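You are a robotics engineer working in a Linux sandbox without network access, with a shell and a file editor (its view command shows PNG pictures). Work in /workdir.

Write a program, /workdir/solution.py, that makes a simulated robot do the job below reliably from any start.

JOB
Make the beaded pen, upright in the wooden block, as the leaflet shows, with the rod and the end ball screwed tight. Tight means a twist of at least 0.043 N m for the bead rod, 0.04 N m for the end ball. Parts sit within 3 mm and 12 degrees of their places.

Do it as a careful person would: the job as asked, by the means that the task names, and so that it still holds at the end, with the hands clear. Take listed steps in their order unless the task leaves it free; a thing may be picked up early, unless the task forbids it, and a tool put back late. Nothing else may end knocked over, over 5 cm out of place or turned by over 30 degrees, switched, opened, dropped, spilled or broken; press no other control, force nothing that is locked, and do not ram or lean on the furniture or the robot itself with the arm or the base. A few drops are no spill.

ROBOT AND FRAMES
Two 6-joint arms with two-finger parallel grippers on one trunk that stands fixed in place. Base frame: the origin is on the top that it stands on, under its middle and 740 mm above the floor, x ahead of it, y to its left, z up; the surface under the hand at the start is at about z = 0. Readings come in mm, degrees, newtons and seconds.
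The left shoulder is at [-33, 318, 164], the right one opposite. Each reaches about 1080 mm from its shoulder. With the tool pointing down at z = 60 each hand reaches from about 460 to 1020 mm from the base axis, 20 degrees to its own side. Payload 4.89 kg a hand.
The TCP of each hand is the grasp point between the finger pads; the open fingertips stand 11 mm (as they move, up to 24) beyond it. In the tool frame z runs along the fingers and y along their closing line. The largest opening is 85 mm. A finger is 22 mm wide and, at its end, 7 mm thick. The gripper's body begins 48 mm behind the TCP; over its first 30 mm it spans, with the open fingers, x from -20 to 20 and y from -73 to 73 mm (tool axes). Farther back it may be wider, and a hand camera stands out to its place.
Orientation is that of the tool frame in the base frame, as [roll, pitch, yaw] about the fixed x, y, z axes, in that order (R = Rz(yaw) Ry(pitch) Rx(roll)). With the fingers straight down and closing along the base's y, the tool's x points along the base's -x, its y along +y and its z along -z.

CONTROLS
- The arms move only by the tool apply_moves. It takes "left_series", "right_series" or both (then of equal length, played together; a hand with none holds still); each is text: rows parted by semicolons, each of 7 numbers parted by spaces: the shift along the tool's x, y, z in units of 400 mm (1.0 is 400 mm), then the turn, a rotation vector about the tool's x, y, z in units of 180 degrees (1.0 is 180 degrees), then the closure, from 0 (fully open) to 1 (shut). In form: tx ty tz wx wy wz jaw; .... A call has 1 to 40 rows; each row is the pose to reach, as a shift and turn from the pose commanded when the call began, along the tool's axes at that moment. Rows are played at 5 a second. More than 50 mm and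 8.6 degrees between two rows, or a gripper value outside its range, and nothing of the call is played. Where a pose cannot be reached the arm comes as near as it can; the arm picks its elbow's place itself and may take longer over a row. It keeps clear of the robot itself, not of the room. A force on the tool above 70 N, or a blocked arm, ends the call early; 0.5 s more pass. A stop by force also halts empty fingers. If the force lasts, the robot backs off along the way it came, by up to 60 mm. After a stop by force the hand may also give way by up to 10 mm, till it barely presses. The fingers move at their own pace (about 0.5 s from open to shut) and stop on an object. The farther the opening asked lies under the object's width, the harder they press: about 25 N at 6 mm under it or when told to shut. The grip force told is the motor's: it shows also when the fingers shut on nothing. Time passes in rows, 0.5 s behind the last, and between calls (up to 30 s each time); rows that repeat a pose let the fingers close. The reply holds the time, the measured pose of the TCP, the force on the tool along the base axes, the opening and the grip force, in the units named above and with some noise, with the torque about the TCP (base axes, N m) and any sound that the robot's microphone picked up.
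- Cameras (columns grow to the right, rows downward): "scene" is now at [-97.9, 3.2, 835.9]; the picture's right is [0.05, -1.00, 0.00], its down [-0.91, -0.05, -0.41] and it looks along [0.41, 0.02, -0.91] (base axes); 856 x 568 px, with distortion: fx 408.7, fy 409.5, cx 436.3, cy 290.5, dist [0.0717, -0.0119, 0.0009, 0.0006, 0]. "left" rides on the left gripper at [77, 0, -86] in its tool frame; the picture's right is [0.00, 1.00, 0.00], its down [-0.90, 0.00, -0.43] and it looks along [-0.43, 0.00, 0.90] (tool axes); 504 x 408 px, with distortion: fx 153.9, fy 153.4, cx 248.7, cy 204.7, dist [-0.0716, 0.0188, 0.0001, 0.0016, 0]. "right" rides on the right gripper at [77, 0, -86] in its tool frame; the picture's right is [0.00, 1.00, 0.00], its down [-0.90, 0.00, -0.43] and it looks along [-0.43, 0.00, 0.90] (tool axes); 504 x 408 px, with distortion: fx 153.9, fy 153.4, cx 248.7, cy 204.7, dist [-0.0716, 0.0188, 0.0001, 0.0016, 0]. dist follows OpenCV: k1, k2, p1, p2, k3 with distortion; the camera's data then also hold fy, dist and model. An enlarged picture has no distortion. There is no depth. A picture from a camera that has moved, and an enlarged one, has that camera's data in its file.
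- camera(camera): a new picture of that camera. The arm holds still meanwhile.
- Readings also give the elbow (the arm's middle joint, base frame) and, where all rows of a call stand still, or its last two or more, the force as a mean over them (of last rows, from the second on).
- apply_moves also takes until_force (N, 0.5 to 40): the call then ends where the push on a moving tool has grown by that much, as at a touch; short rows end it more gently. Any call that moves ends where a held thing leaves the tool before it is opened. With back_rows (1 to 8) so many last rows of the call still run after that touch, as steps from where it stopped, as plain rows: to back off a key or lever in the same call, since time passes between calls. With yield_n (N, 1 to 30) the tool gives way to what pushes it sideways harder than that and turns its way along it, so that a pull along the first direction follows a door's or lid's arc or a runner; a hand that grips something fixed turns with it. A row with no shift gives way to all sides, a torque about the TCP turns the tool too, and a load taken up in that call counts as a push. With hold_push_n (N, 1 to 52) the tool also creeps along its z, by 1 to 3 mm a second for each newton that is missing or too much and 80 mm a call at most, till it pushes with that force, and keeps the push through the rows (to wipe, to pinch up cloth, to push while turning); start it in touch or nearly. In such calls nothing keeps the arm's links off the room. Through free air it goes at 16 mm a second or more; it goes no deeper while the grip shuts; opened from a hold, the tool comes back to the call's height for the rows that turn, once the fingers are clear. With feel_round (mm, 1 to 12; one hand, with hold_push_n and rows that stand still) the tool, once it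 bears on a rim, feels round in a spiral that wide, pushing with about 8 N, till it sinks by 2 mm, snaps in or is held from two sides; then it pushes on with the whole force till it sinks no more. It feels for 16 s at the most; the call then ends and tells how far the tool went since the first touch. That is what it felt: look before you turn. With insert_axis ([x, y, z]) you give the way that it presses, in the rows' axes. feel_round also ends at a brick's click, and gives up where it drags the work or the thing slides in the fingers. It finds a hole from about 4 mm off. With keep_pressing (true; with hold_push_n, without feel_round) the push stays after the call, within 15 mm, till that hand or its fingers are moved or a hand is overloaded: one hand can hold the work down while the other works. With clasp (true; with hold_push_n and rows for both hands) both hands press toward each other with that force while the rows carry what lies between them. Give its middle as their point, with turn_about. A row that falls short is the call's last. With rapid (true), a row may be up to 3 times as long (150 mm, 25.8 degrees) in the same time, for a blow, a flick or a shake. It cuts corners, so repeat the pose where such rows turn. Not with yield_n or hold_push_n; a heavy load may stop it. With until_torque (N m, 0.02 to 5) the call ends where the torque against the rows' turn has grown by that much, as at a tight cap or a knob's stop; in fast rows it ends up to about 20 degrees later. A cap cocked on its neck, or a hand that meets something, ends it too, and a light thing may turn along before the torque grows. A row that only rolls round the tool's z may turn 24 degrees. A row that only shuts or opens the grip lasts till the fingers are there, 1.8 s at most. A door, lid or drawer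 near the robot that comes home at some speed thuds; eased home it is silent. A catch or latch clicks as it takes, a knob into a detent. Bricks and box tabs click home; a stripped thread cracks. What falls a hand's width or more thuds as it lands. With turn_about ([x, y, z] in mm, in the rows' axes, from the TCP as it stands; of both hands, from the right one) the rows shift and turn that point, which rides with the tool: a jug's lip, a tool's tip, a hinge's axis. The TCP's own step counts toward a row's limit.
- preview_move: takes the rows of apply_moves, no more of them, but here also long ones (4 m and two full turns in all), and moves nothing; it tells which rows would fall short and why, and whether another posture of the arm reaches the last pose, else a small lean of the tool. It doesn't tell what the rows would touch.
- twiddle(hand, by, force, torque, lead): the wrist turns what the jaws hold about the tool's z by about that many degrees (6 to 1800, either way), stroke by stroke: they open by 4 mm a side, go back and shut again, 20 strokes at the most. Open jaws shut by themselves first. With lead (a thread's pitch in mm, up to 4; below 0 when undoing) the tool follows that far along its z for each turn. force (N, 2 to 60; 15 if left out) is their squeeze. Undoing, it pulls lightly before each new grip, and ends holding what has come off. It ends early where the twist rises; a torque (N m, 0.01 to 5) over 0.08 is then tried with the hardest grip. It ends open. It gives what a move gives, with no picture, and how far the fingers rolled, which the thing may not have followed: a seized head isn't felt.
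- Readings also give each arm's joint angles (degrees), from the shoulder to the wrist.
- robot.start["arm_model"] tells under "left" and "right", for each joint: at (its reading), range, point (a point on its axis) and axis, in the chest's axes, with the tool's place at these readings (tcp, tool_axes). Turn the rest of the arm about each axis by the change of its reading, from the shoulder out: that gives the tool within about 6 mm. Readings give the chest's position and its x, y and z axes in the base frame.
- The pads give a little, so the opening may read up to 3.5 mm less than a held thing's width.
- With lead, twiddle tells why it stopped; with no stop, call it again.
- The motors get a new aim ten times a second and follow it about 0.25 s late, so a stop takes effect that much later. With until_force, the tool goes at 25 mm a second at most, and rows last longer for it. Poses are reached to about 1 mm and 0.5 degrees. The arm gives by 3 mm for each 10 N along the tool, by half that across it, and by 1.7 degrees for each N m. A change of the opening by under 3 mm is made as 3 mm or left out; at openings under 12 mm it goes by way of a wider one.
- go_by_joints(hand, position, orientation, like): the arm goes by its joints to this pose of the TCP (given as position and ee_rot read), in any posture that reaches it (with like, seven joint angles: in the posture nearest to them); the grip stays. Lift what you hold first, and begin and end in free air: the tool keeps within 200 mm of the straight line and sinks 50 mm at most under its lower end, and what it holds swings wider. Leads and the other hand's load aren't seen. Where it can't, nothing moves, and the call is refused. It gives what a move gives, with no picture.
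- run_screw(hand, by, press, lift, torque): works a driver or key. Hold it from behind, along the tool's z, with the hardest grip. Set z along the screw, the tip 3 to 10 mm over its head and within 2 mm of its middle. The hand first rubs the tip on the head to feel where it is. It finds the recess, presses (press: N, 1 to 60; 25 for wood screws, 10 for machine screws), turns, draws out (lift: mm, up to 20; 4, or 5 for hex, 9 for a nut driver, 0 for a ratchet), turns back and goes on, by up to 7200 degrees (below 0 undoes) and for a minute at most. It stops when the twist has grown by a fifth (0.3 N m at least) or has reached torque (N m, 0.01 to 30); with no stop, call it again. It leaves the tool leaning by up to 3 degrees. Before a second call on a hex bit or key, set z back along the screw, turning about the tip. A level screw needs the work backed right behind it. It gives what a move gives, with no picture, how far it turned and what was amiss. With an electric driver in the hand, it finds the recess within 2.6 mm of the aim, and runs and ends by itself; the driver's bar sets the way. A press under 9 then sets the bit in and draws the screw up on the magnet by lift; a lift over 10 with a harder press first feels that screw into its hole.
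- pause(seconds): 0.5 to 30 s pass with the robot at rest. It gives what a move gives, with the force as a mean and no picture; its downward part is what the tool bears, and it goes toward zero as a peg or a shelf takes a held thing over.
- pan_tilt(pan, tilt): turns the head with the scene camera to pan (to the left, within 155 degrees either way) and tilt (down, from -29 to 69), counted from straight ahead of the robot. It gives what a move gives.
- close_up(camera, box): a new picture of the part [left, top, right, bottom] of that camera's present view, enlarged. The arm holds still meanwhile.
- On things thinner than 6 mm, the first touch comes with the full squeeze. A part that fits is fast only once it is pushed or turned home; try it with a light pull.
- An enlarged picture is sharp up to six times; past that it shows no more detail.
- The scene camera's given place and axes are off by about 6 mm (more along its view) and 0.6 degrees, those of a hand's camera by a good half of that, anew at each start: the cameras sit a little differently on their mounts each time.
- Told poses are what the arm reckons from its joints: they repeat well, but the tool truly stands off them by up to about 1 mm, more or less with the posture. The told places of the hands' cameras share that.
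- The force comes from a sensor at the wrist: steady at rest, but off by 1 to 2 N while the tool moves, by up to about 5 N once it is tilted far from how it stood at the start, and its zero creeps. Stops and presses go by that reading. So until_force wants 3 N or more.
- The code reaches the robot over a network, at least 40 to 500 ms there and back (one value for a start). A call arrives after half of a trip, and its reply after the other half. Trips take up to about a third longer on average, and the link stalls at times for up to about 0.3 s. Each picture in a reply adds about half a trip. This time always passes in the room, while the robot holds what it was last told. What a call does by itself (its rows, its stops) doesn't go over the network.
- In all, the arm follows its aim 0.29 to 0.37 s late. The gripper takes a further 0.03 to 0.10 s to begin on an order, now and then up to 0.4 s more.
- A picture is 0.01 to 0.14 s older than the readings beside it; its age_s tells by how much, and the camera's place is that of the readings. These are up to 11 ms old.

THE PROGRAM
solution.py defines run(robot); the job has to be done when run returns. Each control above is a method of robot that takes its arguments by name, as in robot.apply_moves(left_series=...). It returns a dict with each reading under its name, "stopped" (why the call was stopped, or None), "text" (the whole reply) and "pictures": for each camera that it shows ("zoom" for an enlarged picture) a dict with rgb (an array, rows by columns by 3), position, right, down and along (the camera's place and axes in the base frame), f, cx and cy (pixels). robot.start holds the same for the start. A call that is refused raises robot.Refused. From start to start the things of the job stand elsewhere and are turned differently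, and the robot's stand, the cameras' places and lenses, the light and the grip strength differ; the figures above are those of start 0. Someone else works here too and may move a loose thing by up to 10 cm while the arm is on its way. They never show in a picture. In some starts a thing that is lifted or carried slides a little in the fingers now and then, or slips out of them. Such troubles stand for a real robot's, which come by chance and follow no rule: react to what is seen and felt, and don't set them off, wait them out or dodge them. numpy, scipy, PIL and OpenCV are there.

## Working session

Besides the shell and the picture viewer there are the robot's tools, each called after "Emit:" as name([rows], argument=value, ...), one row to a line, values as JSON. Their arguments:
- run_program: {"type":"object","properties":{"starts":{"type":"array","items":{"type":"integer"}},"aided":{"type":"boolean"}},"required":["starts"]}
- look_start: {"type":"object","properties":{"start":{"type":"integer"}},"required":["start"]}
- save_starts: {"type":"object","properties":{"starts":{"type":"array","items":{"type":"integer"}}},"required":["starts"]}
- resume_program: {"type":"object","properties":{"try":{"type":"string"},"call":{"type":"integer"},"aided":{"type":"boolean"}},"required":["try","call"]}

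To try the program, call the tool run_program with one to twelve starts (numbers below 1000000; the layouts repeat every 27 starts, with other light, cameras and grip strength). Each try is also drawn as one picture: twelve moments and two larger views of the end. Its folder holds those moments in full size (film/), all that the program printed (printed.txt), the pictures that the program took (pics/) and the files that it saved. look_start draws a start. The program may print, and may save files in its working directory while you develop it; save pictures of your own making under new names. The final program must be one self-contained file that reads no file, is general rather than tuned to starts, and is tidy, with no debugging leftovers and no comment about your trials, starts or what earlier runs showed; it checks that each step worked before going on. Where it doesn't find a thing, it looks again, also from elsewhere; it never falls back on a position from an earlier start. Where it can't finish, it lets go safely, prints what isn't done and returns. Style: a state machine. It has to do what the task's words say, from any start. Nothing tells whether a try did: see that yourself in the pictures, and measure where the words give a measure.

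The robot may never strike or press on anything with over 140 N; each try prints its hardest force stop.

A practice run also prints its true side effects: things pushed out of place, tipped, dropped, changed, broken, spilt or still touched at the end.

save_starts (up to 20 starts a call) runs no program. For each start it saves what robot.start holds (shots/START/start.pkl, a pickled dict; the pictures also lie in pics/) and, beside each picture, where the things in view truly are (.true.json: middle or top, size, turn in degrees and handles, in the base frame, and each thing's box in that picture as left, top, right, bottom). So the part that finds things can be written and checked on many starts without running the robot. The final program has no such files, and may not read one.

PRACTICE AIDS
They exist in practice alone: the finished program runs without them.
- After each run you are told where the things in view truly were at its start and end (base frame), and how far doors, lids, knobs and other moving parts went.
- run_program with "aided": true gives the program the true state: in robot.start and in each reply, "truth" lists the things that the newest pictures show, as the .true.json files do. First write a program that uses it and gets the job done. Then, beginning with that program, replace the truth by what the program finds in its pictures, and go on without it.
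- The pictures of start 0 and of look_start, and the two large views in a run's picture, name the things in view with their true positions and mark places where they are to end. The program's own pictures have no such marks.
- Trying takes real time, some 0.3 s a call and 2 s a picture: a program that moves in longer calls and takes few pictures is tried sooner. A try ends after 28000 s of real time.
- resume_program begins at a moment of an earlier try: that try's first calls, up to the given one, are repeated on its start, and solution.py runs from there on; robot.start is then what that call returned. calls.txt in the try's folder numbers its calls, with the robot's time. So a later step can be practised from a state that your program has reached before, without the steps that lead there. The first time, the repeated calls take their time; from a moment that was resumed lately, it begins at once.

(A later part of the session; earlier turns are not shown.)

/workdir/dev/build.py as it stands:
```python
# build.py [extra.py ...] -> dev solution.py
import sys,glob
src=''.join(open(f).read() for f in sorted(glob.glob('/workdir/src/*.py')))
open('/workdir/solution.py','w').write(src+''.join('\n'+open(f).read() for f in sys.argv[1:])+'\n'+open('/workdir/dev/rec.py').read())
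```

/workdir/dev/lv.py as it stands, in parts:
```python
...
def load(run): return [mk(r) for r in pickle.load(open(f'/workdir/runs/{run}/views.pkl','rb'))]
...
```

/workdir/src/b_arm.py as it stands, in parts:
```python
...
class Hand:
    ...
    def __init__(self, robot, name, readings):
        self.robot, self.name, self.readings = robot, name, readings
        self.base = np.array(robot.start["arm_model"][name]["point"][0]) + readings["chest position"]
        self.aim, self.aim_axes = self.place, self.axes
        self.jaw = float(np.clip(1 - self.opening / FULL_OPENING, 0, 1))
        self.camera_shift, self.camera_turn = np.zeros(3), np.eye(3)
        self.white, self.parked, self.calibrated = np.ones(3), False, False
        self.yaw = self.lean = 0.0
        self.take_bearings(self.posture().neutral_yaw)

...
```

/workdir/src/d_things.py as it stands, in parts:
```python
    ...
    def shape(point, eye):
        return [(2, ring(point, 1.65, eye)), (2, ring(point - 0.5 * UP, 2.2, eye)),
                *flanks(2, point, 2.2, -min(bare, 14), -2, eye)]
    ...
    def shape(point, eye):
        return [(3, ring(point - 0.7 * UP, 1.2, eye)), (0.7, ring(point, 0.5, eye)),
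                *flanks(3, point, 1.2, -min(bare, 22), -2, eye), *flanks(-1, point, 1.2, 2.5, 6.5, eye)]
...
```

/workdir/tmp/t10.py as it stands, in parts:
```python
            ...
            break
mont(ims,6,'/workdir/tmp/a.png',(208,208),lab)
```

Emit:
run_program(starts=[20,21,22,23,24,25,26,81,82,83])

```text
start 20: the program ran to its end; ended at 1873 s after 835 calls; force stops 0; side effects: none; picture: runs/052_start20/film.png
truly, at the start (base frame, mm): wooden pen block middle [185.0, 50.0, 23.0], turned -107.0 degrees; short pen barrel middle [260.0, 299.0, 54.0], turned -75.0 degrees; brass ink cartridge middle [279.0, 232.0, 57.0], turned -75.0 degrees; pink bead middle [214.0, -112.0, 31.0], turned -86.0 degrees; gold spacer middle [276.0, -212.0, 28.0], turned -86.0 degrees; white bead middle [163.0, -168.0, 32.0], turned -86.0 degrees; big teal bead middle [218.0, -164.0, 34.0], turned -86.0 degrees; yellow bead middle [269.0, -108.0, 32.0], turned -86.0 degrees; gold spacer middle [159.0, -116.0, 28.0], turned -86.0 degrees; pink bead middle [221.0, -216.0, 31.0], turned -86.0 degrees; bead rod middle [178.0, 277.0, 66.0], turned -75.0 degrees; end ball middle [196.0, 209.0, 32.0], turned -75.0 degrees; beaded pen leaflet middle [493.0, 85.0, 133.0], turned -87.0 degrees; black bead middle [273.0, -160.0, 31.0], turned -86.0 degrees; mica tub middle [565.0, -570.0, 35.0], turned -74.0 degrees; bead board middle [218.0, -164.0, 16.0], turned -86.0 degrees
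truly, at the end (base frame, mm): wooden pen block middle [184.0, 49.0, 23.0], turned -107.0 degrees; short pen barrel middle [184.0, 50.0, 46.0], turned -119.0 degrees; pink bead middle [184.0, 50.0, 160.0], turned -117.0 degrees; gold spacer middle [184.0, 50.0, 153.0], turned -117.0 degrees; white bead middle [184.0, 50.0, 116.0], turned -88.0 degrees; big teal bead middle [184.0, 50.0, 130.0], turned -136.0 degrees; yellow bead middle [184.0, 50.0, 144.0], turned -123.0 degrees; gold spacer middle [184.0, 50.0, 108.0], turned -110.0 degrees; pink bead middle [184.0, 50.0, 100.0], turned -110.0 degrees; bead rod middle [184.0, 50.0, 124.0], turned -117.0 degrees; end ball middle [184.0, 50.0, 173.0], turned -131.0 degrees
barrel: in place
cartridge: in place
bead rod: in place
pink bead: in place
gold spacer: in place
white bead: in place
teal bead: in place
yellow bead: in place
gold spacer: in place
pink bead: in place
end ball: it does not go on
end ball: it does not go on
end ball: in place
The pen is finished.

start 21: the program ran to its end; ended at 1210 s after 560 calls; force stops 0; side effects: none; picture: runs/052_start21/film.png
truly, at the start (base frame, mm): wooden pen block middle [258.0, 27.0, 23.0], turned -92.0 degrees; short pen barrel middle [307.0, 240.0, 54.0], turned -79.0 degrees; brass ink cartridge middle [321.0, 172.0, 57.0], turned -79.0 degrees; pink bead middle [282.0, -144.0, 31.0], turned -88.0 degrees; gold spacer middle [340.0, -246.0, 28.0], turned -88.0 degrees; white bead middle [229.0, -197.0, 32.0], turned -88.0 degrees; big teal bead middle [284.0, -196.0, 34.0], turned -88.0 degrees; yellow bead middle [337.0, -142.0, 32.0], turned -88.0 degrees; gold spacer middle [227.0, -145.0, 28.0], turned -88.0 degrees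; pink bead middle [285.0, -248.0, 31.0], turned -88.0 degrees; bead rod middle [224.0, 223.0, 66.0], turned -79.0 degrees; end ball middle [238.0, 155.0, 32.0], turned -79.0 degrees; beaded pen leaflet middle [548.0, -25.0, 133.0], turned -86.0 degrees; mica tub middle [615.0, -620.0, 35.0], turned -74.0 degrees; black bead middle [339.0, -194.0, 31.0], turned -88.0 degrees; bead board middle [284.0, -196.0, 16.0], turned -88.0 degrees
truly, at the end (base frame, mm): wooden pen block middle [257.0, 27.0, 23.0], turned -93.0 degrees; short pen barrel middle [257.0, 27.0, 46.0], turned -124.0 degrees; pink bead middle [257.0, 27.0, 100.0], turned -129.0 degrees; gold spacer middle [257.0, 27.0, 153.0], turned -118.0 degrees; white bead middle [256.0, 27.0, 116.0], turned -114.0 degrees; big teal bead middle [256.0, 27.0, 130.0], turned -114.0 degrees; yellow bead middle [257.0, 27.0, 144.0], turned -122.0 degrees; gold spacer middle [257.0, 27.0, 108.0], turned -114.0 degrees; pink bead middle [257.0, 27.0, 160.0], turned -116.0 degrees; bead rod middle [257.0, 27.0, 124.0], turned -123.0 degrees; end ball middle [257.0, 27.0, 173.0], turned -59.0 degrees
barrel: in place
cartridge: in place
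bead rod: in place
pink bead: in place
gold spacer: in place
white bead: in place
teal bead: in place
yellow bead: in place
gold spacer: in place
pink bead: in place
end ball: in place
The pen is finished.

start 22: the program ran to its end; ended at 1020 s after 559 calls; force stops 0; side effects: none; picture: runs/052_start22/film.png
truly, at the start (base frame, mm): wooden pen block middle [239.0, 31.0, 23.0], turned -89.0 degrees; short pen barrel middle [328.0, 231.0, 54.0], turned -101.0 degrees; brass ink cartridge middle [315.0, 163.0, 57.0], turned -101.0 degrees; pink bead middle [340.0, -81.0, 31.0], turned -88.0 degrees; gold spacer middle [398.0, -184.0, 28.0], turned -88.0 degrees; white bead middle [286.0, -135.0, 32.0], turned -88.0 degrees; big teal bead middle [341.0, -133.0, 34.0], turned -88.0 degrees; yellow bead middle [395.0, -80.0, 32.0], turned -88.0 degrees; gold spacer middle [285.0, -83.0, 28.0], turned -88.0 degrees; pink bead middle [343.0, -185.0, 31.0], turned -88.0 degrees; bead rod middle [244.0, 247.0, 66.0], turned -101.0 degrees; end ball middle [231.0, 178.0, 32.0], turned -101.0 degrees; beaded pen leaflet middle [554.0, -13.0, 133.0], turned -92.0 degrees; black bead middle [396.0, -132.0, 31.0], turned -88.0 degrees; red bead middle [288.0, -187.0, 32.0], turned -88.0 degrees; bead board middle [341.0, -133.0, 16.0], turned -88.0 degrees
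truly, at the end (base frame, mm): wooden pen block middle [238.0, 31.0, 23.0], turned -89.0 degrees; short pen barrel middle [238.0, 32.0, 46.0], turned -148.0 degrees; pink bead middle [238.0, 31.0, 100.0], turned -134.0 degrees; gold spacer middle [238.0, 32.0, 153.0], turned -176.0 degrees; white bead middle [237.0, 32.0, 116.0], turned -153.0 degrees; big teal bead middle [238.0, 32.0, 130.0], turned -128.0 degrees; yellow bead middle [238.0, 32.0, 144.0], turned -176.0 degrees; gold spacer middle [238.0, 32.0, 108.0], turned -142.0 degrees; pink bead middle [237.0, 32.0, 160.0], turned -129.0 degrees; bead rod middle [238.0, 32.0, 124.0], turned -172.0 degrees; end ball middle [238.0, 32.0, 173.0], turned -62.0 degrees
barrel: in place
cartridge: in place
bead rod: in place
pink bead: in place
gold spacer: in place
white bead: in place
teal bead: in place
yellow bead: in place
gold spacer: in place
pink bead: in place
end ball: in place
The pen is finished.

start 23: the program ran to its end; ended at 1146 s after 583 calls; force stops 0; side effects: none; picture: runs/052_start23/film.png
truly, at the start (base frame, mm): wooden pen block middle [306.0, -44.0, 23.0], turned -113.0 degrees; short pen barrel middle [373.0, 191.0, 54.0], turned -93.0 degrees; brass ink cartridge middle [370.0, 122.0, 57.0], turned -93.0 degrees; pink bead middle [370.0, -214.0, 31.0], turned -111.0 degrees; gold spacer middle [384.0, -331.0, 28.0], turned -111.0 degrees; white bead middle [300.0, -243.0, 32.0], turned -111.0 degrees; big teal bead middle [351.0, -263.0, 34.0], turned -111.0 degrees; yellow bead middle [421.0, -234.0, 32.0], turned -111.0 degrees; gold spacer middle [318.0, -195.0, 28.0], turned -111.0 degrees; pink bead middle [333.0, -311.0, 31.0], turned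 -111.0 degrees; bead rod middle [288.0, 196.0, 66.0], turned -93.0 degrees; end ball middle [285.0, 126.0, 32.0], turned -93.0 degrees; mica tub middle [665.0, -670.0, 35.0], turned -74.0 degrees; beaded pen leaflet middle [592.0, -12.0, 133.0], turned -85.0 degrees; black bead middle [402.0, -282.0, 31.0], turned -111.0 degrees; bead board middle [351.0, -263.0, 16.0], turned -111.0 degrees
truly, at the end (base frame, mm): wooden pen block middle [322.0, -102.0, 23.0], turned -113.0 degrees; short pen barrel middle [322.0, -102.0, 46.0], turned -145.0 degrees; pink bead middle [322.0, -102.0, 100.0], turned -176.0 degrees; gold spacer middle [322.0, -102.0, 153.0], turned -138.0 degrees; white bead middle [322.0, -102.0, 116.0], turned -141.0 degrees; big teal bead middle [322.0, -102.0, 130.0], turned -144.0 degrees; yellow bead middle [322.0, -102.0, 144.0], turned -149.0 degrees; gold spacer middle [322.0, -103.0, 108.0], turned -157.0 degrees; pink bead middle [322.0, -102.0, 160.0], turned -141.0 degrees; bead rod middle [322.0, -102.0, 124.0], turned -149.0 degrees; end ball middle [322.0, -102.0, 173.0], turned -75.0 degrees
barrel: the block's hole is not where it should be
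barrel: in place
cartridge: in place
bead rod: in place
pink bead: in place
gold spacer: in place
white bead: in place
teal bead: in place
yellow bead: in place
gold spacer: in place
pink bead: in place
end ball: in place
The pen is finished.

start 24: the program ran to its end; ended at 1827 s after 844 calls; force stops 0; side effects: none; picture: runs/052_start24/film.png
truly, at the start (base frame, mm): wooden pen block middle [214.0, -65.0, 23.0], turned -108.0 degrees; short pen barrel middle [349.0, 191.0, 54.0], turned -83.0 degrees; brass ink cartridge middle [359.0, 122.0, 57.0], turned -83.0 degrees; pink bead middle [243.0, -217.0, 31.0], turned -63.0 degrees; gold spacer middle [340.0, -285.0, 28.0], turned -63.0 degrees; white bead middle [218.0, -289.0, 32.0], turned -63.0 degrees; big teal bead middle [267.0, -264.0, 34.0], turned -63.0 degrees; yellow bead middle [292.0, -192.0, 32.0], turned -63.0 degrees; gold spacer middle [194.0, -242.0, 28.0], turned -63.0 degrees; pink bead middle [291.0, -310.0, 31.0], turned -63.0 degrees; bead rod middle [265.0, 180.0, 66.0], turned -83.0 degrees; end ball middle [274.0, 111.0, 32.0], turned -83.0 degrees; beaded pen leaflet middle [543.0, -122.0, 133.0], turned -88.0 degrees; purple t-shirt middle [101.0, -740.0, 28.0], its own corners (two of the hem, then the upper outer ends) [[83.0, -803.0, 2.0], [170.0, -774.0, 2.0], [197.0, -744.0, 1.0], [19.0, -784.0, 1.0]], the middle of its top edge [122.0, -640.0, 2.0], 20% lying open; black bead middle [316.0, -239.0, 31.0], turned -63.0 degrees; pen parts board middle [314.0, 151.0, 24.0], turned -83.0 degrees
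truly, at the end (base frame, mm): wooden pen block middle [213.0, -64.0, 23.0], turned -108.0 degrees; short pen barrel middle [213.0, -64.0, 46.0], turned -139.0 degrees; pink bead middle [212.0, -64.0, 100.0], turned -102.0 degrees; gold spacer middle [213.0, -64.0, 153.0], turned -101.0 degrees; white bead middle [212.0, -64.0, 116.0], turned -102.0 degrees; big teal bead middle [212.0, -64.0, 130.0], turned -102.0 degrees; yellow bead middle [213.0, -64.0, 144.0], turned -27.0 degrees; gold spacer middle [212.0, -64.0, 108.0], turned -102.0 degrees; pink bead middle [213.0, -64.0, 160.0], turned -102.0 degrees; bead rod middle [213.0, -64.0, 124.0], turned -140.0 degrees; end ball middle [213.0, -64.0, 173.0], turned -57.0 degrees
barrel: in place
cartridge: in place
bead rod: in place
pink bead: in place
gold spacer: in place
white bead: in place
teal bead: in place
yellow bead: it has slipped from its place in the fingers
yellow bead: in place
gold spacer: in place
pink bead: in place
end ball: in place
The pen is finished.

start 25: the program ran to its end; ended at 1333 s after 655 calls; force stops 0; side effects: none; picture: runs/052_start25/film.png
truly, at the start (base frame, mm): wooden pen block middle [288.0, 47.0, 23.0], turned -94.0 degrees; short pen barrel middle [413.0, 286.0, 54.0], turned -92.0 degrees; brass ink cartridge middle [412.0, 217.0, 57.0], turned -92.0 degrees; pink bead middle [310.0, -77.0, 31.0], turned -76.0 degrees; gold spacer middle [389.0, -165.0, 28.0], turned -76.0 degrees; white bead middle [269.0, -141.0, 32.0], turned -76.0 degrees; big teal bead middle [323.0, -128.0, 34.0], turned -76.0 degrees; yellow bead middle [364.0, -64.0, 32.0], turned -76.0 degrees; gold spacer middle [257.0, -91.0, 28.0], turned -76.0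 degrees; pink bead middle [335.0, -178.0, 31.0], turned -76.0 degrees; bead rod middle [328.0, 289.0, 66.0], turned -92.0 degrees; end ball middle [327.0, 219.0, 32.0], turned -92.0 degrees; beaded pen leaflet middle [603.0, 154.0, 133.0], turned -90.0 degrees; pen parts board middle [373.0, 252.0, 24.0], turned -92.0 degrees; mica tub middle [665.0, -570.0, 35.0], turned -74.0 degrees; black bead middle [376.0, -114.0, 31.0], turned -76.0 degrees
truly, at the end (base frame, mm): wooden pen block middle [289.0, 47.0, 23.0], turned -94.0 degrees; short pen barrel middle [289.0, 47.0, 46.0], turned -138.0 degrees; pink bead middle [289.0, 46.0, 100.0], turned -115.0 degrees; gold spacer middle [289.0, 47.0, 153.0], turned -111.0 degrees; white bead middle [289.0, 47.0, 116.0], turned -80.0 degrees; big teal bead middle [289.0, 46.0, 130.0], turned -107.0 degrees; yellow bead middle [289.0, 47.0, 144.0], turned -129.0 degrees; gold spacer middle [289.0, 47.0, 108.0], turned -102.0 degrees; pink bead middle [289.0, 46.0, 160.0], turned -74.0 degrees; bead rod middle [289.0, 47.0, 124.0], turned -130.0 degrees; end ball middle [289.0, 47.0, 173.0], turned -57.0 degrees
barrel: in place
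cartridge: in place
bead rod: in place
pink bead: in place
gold spacer: in place
white bead: it has slipped from its place in the fingers
white bead: in place
teal bead: in place
yellow bead: in place
gold spacer: in place
pink bead: in place
end ball: in place
The pen is finished.

start 26: the program ran to its end; ended at 1132 s after 559 calls; force stops 0; side effects: none; picture: runs/052_start26/film.png
truly, at the start (base frame, mm): wooden pen block middle [168.0, -84.0, 23.0], turned -71.0 degrees; short pen barrel middle [262.0, 140.0, 54.0], turned -103.0 degrees; brass ink cartridge middle [247.0, 72.0, 57.0], turned -103.0 degrees; pink bead middle [239.0, -231.0, 31.0], turned -85.0 degrees; gold spacer middle [302.0, -330.0, 28.0], turned -85.0 degrees; white bead middle [189.0, -287.0, 32.0], turned -85.0 degrees; big teal bead middle [243.0, -282.0, 34.0], turned -85.0 degrees; yellow bead middle [294.0, -226.0, 32.0], turned -85.0 degrees; gold spacer middle [184.0, -235.0, 28.0], turned -85.0 degrees; pink bead middle [248.0, -334.0, 31.0], turned -85.0 degrees; bead rod middle [179.0, 159.0, 66.0], turned -103.0 degrees; end ball middle [163.0, 91.0, 32.0], turned -103.0 degrees; beaded pen leaflet middle [495.0, -101.0, 133.0], turned -93.0 degrees; mica tub middle [565.0, -720.0, 35.0], turned -74.0 degrees; black bead middle [298.0, -278.0, 31.0], turned -85.0 degrees
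truly, at the end (base frame, mm): wooden pen block middle [167.0, -84.0, 23.0], turned -71.0 degrees; short pen barrel middle [167.0, -84.0, 46.0], turned -149.0 degrees; pink bead middle [167.0, -83.0, 100.0], turned -110.0 degrees; gold spacer middle [168.0, -83.0, 153.0], turned -177.0 degrees; white bead middle [167.0, -83.0, 116.0], turned -131.0 degrees; big teal bead middle [168.0, -83.0, 130.0], turned -133.0 degrees; yellow bead middle [168.0, -83.0, 144.0], turned -141.0 degrees; gold spacer middle [167.0, -83.0, 108.0], turned -131.0 degrees; pink bead middle [167.0, -83.0, 160.0], turned -120.0 degrees; bead rod middle [167.0, -84.0, 124.0], turned -174.0 degrees; end ball middle [167.0, -84.0, 173.0], turned -78.0 degrees
barrel: in place
cartridge: in place
bead rod: in place
pink bead: in place
gold spacer: in place
white bead: in place
teal bead: in place
yellow bead: in place
gold spacer: in place
pink bead: in place
end ball: in place
The pen is finished.

start 81: the program ran to its end; ended at 1068 s after 560 calls; force stops 0; side effects: none; picture: runs/052_start81/film.png
truly, at the start (base frame, mm): wooden pen block middle [232.0, -26.0, 23.0], turned -94.0 degrees; short pen barrel middle [322.0, 233.0, 54.0], turned -91.0 degrees; brass ink cartridge middle [322.0, 163.0, 57.0], turned -91.0 degrees; pink bead middle [244.0, -161.0, 31.0], turned -72.0 degrees; gold spacer middle [328.0, -244.0, 28.0], turned -72.0 degrees; white bead middle [208.0, -228.0, 32.0], turned -72.0 degrees; big teal bead middle [260.0, -211.0, 34.0], turned -72.0 degrees; yellow bead middle [297.0, -145.0, 32.0], turned -72.0 degrees; gold spacer middle [192.0, -178.0, 28.0], turned -72.0 degrees; pink bead middle [276.0, -260.0, 31.0], turned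 -72.0 degrees; bead rod middle [237.0, 234.0, 66.0], turned -91.0 degrees; end ball middle [237.0, 164.0, 32.0], turned -91.0 degrees; beaded pen leaflet middle [557.0, -8.0, 133.0], turned -92.0 degrees; black bead middle [313.0, -194.0, 31.0], turned -72.0 degrees; mica tub middle [615.0, -620.0, 35.0], turned -74.0 degrees; pen parts board middle [282.0, 198.0, 24.0], turned -91.0 degrees
truly, at the end (base frame, mm): wooden pen block middle [233.0, -26.0, 23.0], turned -94.0 degrees; short pen barrel middle [233.0, -26.0, 46.0], turned -143.0 degrees; pink bead middle [232.0, -26.0, 100.0], turned -96.0 degrees; gold spacer middle [233.0, -26.0, 153.0], turned -106.0 degrees; white bead middle [233.0, -26.0, 116.0], turned -96.0 degrees; big teal bead middle [233.0, -26.0, 130.0], turned -104.0 degrees; yellow bead middle [233.0, -26.0, 144.0], turned -136.0 degrees; gold spacer middle [233.0, -26.0, 108.0], turned -98.0 degrees; pink bead middle [233.0, -26.0, 160.0], turned -99.0 degrees; bead rod middle [233.0, -26.0, 124.0], turned -147.0 degrees; end ball middle [233.0, -26.0, 173.0], turned -63.0 degrees
barrel: in place
cartridge: in place
bead rod: in place
pink bead: in place
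gold spacer: in place
white bead: in place
teal bead: in place
yellow bead: in place
gold spacer: in place
pink bead: in place
end ball: in place
The pen is finished.

start 82: the program ran to its end; ended at 1274 s after 665 calls; force stops 0; side effects: none; picture: runs/052_start82/film.png
truly, at the start (base frame, mm): wooden pen block middle [194.0, 31.0, 23.0], turned -80.0 degrees; short pen barrel middle [266.0, 239.0, 54.0], turned -100.0 degrees; brass ink cartridge middle [255.0, 170.0, 57.0], turned -100.0 degrees; pink bead middle [269.0, -123.0, 31.0], turned -69.0 degrees; gold spacer middle [357.0, -201.0, 28.0], turned -69.0 degrees; white bead middle [236.0, -192.0, 32.0], turned -69.0 degrees; big teal bead middle [287.0, -172.0, 34.0], turned -69.0 degrees; yellow bead middle [320.0, -104.0, 32.0], turned -69.0 degrees; gold spacer middle [217.0, -143.0, 28.0], turned -69.0 degrees; pink bead middle [305.0, -221.0, 31.0], turned -69.0 degrees; bead rod middle [183.0, 254.0, 66.0], turned -100.0 degrees; end ball middle [170.0, 185.0, 32.0], turned -100.0 degrees; beaded pen leaflet middle [518.0, -34.0, 133.0], turned -89.0 degrees; mica tub middle [565.0, -620.0, 35.0], turned -75.0 degrees; black bead middle [338.0, -153.0, 31.0], turned -69.0 degrees; bead board middle [287.0, -172.0, 16.0], turned -69.0 degrees
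truly, at the end (base frame, mm): wooden pen block middle [192.0, 31.0, 23.0], turned -80.0 degrees; short pen barrel middle [192.0, 31.0, 46.0], turned -142.0 degrees; pink bead middle [192.0, 30.0, 100.0], turned -101.0 degrees; gold spacer middle [192.0, 31.0, 153.0], turned -158.0 degrees; white bead middle [192.0, 30.0, 116.0], turned -96.0 degrees; big teal bead middle [192.0, 31.0, 130.0], turned -108.0 degrees; yellow bead middle [192.0, 31.0, 144.0], turned -113.0 degrees; gold spacer middle [192.0, 31.0, 108.0], turned -96.0 degrees; pink bead middle [192.0, 31.0, 160.0], turned -101.0 degrees; bead rod middle [192.0, 31.0, 124.0], turned -168.0 degrees; end ball middle [192.0, 30.0, 173.0], turned -106.0 degrees
barrel: in place
cartridge: in place
bead rod: in place
pink bead: in place
gold spacer: in place
white bead: in place
teal bead: in place
yellow bead: in place
gold spacer: in place
pink bead: in place
end ball: it does not go on
end ball: in place
The pen is finished.

start 83: the program ran to its end; ended at 1101 s after 584 calls; force stops 0; side effects: none; picture: runs/052_start83/film.png
truly, at the start (base frame, mm): wooden pen block middle [171.0, -177.0, 23.0], turned -95.0 degrees; short pen barrel middle [284.0, 81.0, 54.0], turned -65.0 degrees; brass ink cartridge middle [314.0, 18.0, 57.0], turned -65.0 degrees; pink bead middle [229.0, -292.0, 31.0], turned -85.0 degrees; gold spacer middle [294.0, -390.0, 28.0], turned -85.0 degrees; white bead middle [179.0, -349.0, 32.0], turned -85.0 degrees; big teal bead middle [234.0, -344.0, 34.0], turned -85.0 degrees; yellow bead middle [284.0, -287.0, 32.0], turned -85.0 degrees; gold spacer middle [174.0, -297.0, 28.0], turned -85.0 degrees; pink bead middle [239.0, -396.0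, 31.0], turned -85.0 degrees; bead rod middle [207.0, 45.0, 66.0], turned -65.0 degrees; end ball middle [236.0, -19.0, 32.0], turned -65.0 degrees; beaded pen leaflet middle [510.0, -111.0, 133.0], turned -87.0 degrees; mica tub middle [565.0, -770.0, 35.0], turned -75.0 degrees; purple t-shirt middle [51.0, -840.0, 28.0], its own corners (two of the hem, then the upper outer ends) [[33.0, -903.0, 2.0], [120.0, -874.0, 2.0], [147.0, -844.0, 1.0], [-31.0, -884.0, 1.0]], the middle of its top edge [72.0, -740.0, 2.0], 20% lying open; pen parts board middle [262.0, 32.0, 24.0], turned -65.0 degrees
truly, at the end (base frame, mm): wooden pen block middle [245.0, -180.0, 23.0], turned -94.0 degrees; short pen barrel middle [245.0, -180.0, 46.0], turned -128.0 degrees; pink bead middle [245.0, -180.0, 100.0], turned -137.0 degrees; gold spacer middle [245.0, -180.0, 153.0], turned -66.0 degrees; white bead middle [245.0, -180.0, 116.0], turned -52.0 degrees; big teal bead middle [245.0, -180.0, 130.0], turned -77.0 degrees; yellow bead middle [245.0, -180.0, 144.0], turned -148.0 degrees; gold spacer middle [245.0, -180.0, 108.0], turned -110.0 degrees; pink bead middle [245.0, -180.0, 160.0], turned -56.0 degrees; bead rod middle [245.0, -180.0, 124.0], turned -146.0 degrees; end ball middle [245.0, -180.0, 173.0], turned -47.0 degrees
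barrel: the block's hole is not where it should be
barrel: in place
cartridge: in place
bead rod: in place
pink bead: in place
gold spacer: in place
white bead: in place
teal bead: in place
yellow bead: in place
gold spacer: in place
pink bead: in place
end ball: in place
The pen is finished.
```

View /workdir/runs/052_start20/film.png

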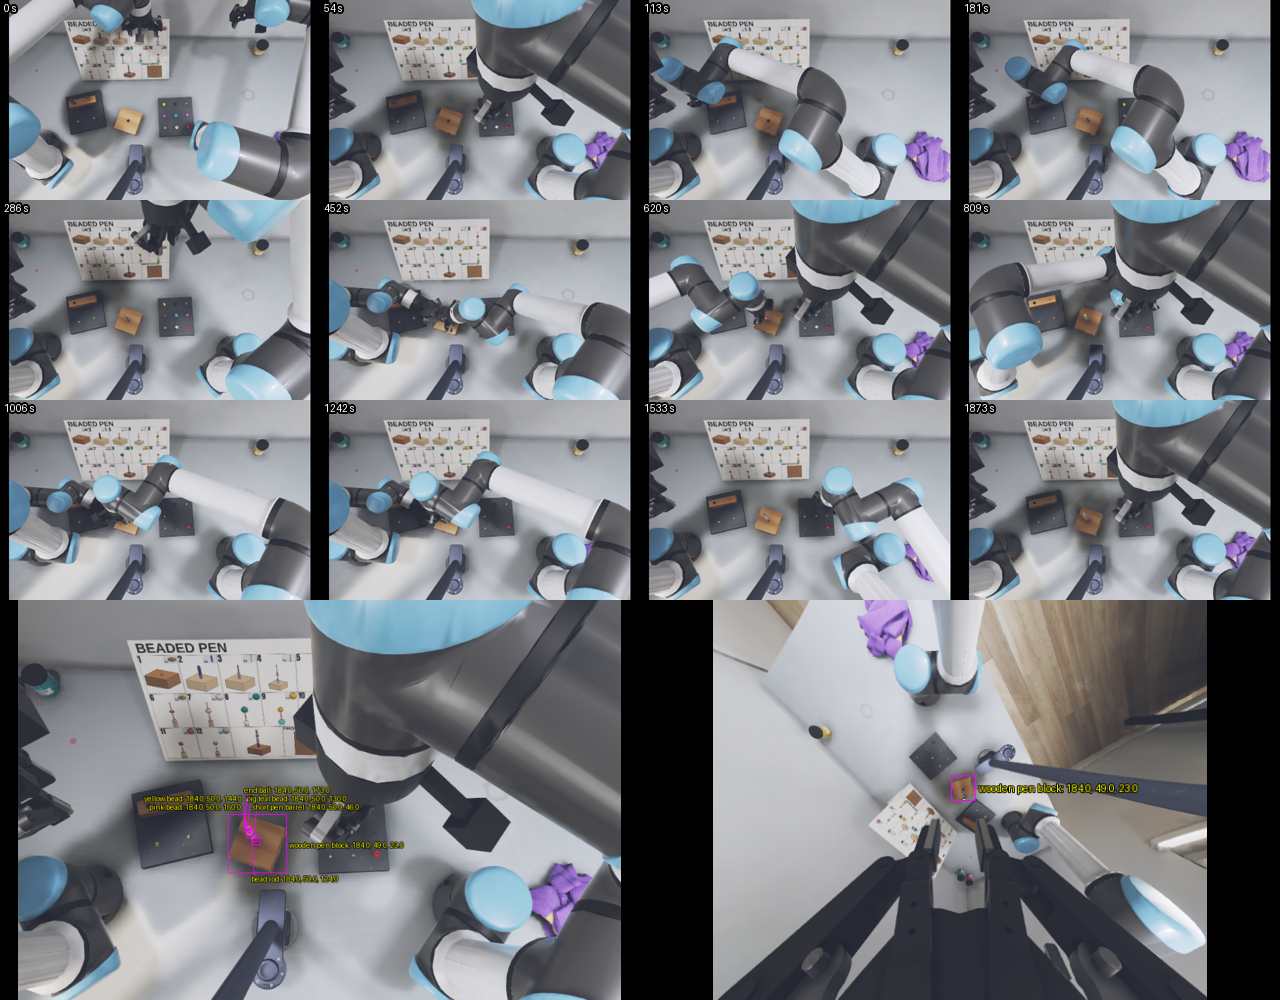

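```bash
cd /workdir; ls runs/052_start20 runs/052_start20/film; ls runs/052_start20/pics | head -8; ls runs/052_start20/pics | wc -l; cat runs/052_start20/printed.txt | tail -3; sed -n 1,5p runs/052_start20/calls.txt; ls start0 start0/pics
```

```text
runs/052_start20:
calls.txt
film
film.png
pics
printed.txt
solution.py

runs/052_start20/film:
00_0s.png
01_54s.png
02_113s.png
03_181s.png
04_286s.png
05_452s.png
06_620s.png
07_809s.png
08_1006s.png
09_1242s.png
10_1533s.png
11_1873s.png
000_left.json
000_left.png
000_right.json
000_right.png
000_scene.json
000_scene.png
009_left.json
009_left.png
292
end ball: it does not go on
end ball: in place
The pen is finished.
1 1.7 s apply_moves
2 3.3 s apply_moves
3 5.9 s apply_moves
4 8.6 s apply_moves
5 10.6 s apply_moves
start0:
pics

start0/pics:
000_left.json
000_left.png
000_right.json
000_right.png
000_scene.json
000_scene.png
```

```bash
cd /workdir && cat > tmp/t15.py <<'E'
import cv2,glob,json,numpy as np
P={20:(493,85,-87),21:(548,-25,-86),22:(554,-13,-92),23:(592,-12,-85),24:(543,-122,-88),25:(603,154,-90),26:(495,-101,-93),81:(557,-8,-92)}
out=[]
for s,(x,y,t) in P.items():
    best=None
    for f in glob.glob(f'runs/052_start{s}/film/*.png')+[f'runs/052_start{s}/pics/000_scene.png']:
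        c=json.load(open(f'runs/052_start{s}/pics/000_scene.json')); im=cv2.imread(f)
        k=im.shape[1]/856
        a=np.radians(t+90); fw=np.array([np.cos(a),np.sin(a),0]); rt=np.array([np.sin(a),-np.cos(a),0]); up=0.45*fw+0.89*np.array([0,0,1])
        u,v=np.meshgrid(np.linspace(-215,215,600),np.linspace(160,-150,430))
        W=np.array([x-20,y,138])+u[...,None]*rt+v[...,None]*up
        q=(W-np.array(c['position']))@np.array([c['right'],c['down'],c['along']]).T
        xy=q[...,:2]/q[...,2:]; r2=(xy**2).sum(-1,keepdims=True); xy=xy*(1+c['dist'][0]*r2+c['dist'][1]*r2*r2)
        m=((xy*c['f']+[c['cx'],c['cy']])*k).astype(np.float32)
        o=cv2.remap(im,m,None,cv2.INTER_CUBIC); sc=cv2.Laplacian(cv2.GaussianBlur(o[140:,:],(0,0),2),cv2.CV_32F).__abs__().mean()
        if best is None or sc>best[0]: best=(sc,o)
    o=best[1]; cv2.putText(o,str(s),(4,20),0,.7,(0,0,255),2); out.append(o)
cv2.imwrite('tmp/a.png',np.vstack([np.hstack(out[i:i+2]) for i in range(0,8,2)]))
E
python3 tmp/t15.py
```

```text
(no output)
```

View /workdir/tmp/a.png

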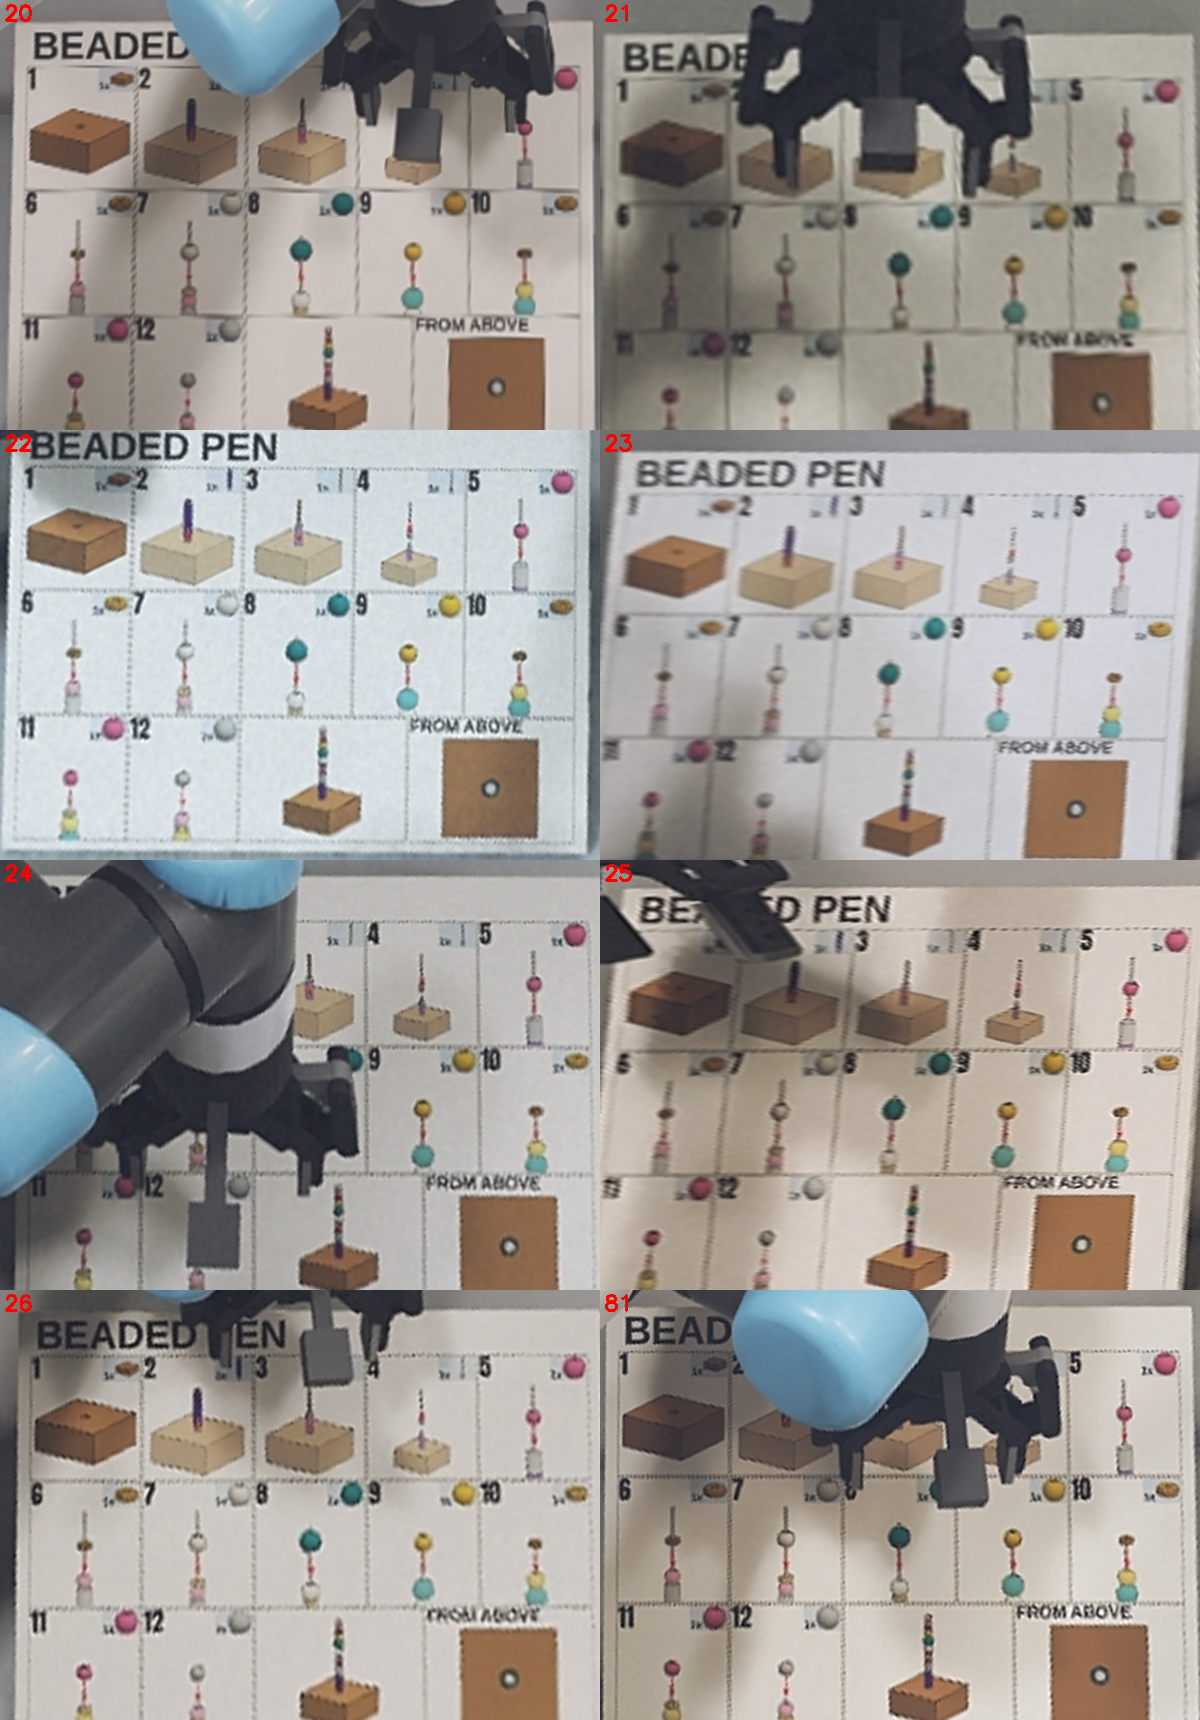

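```bash
cd /workdir && python3 dev/build.py
```

```text
(no output)
```

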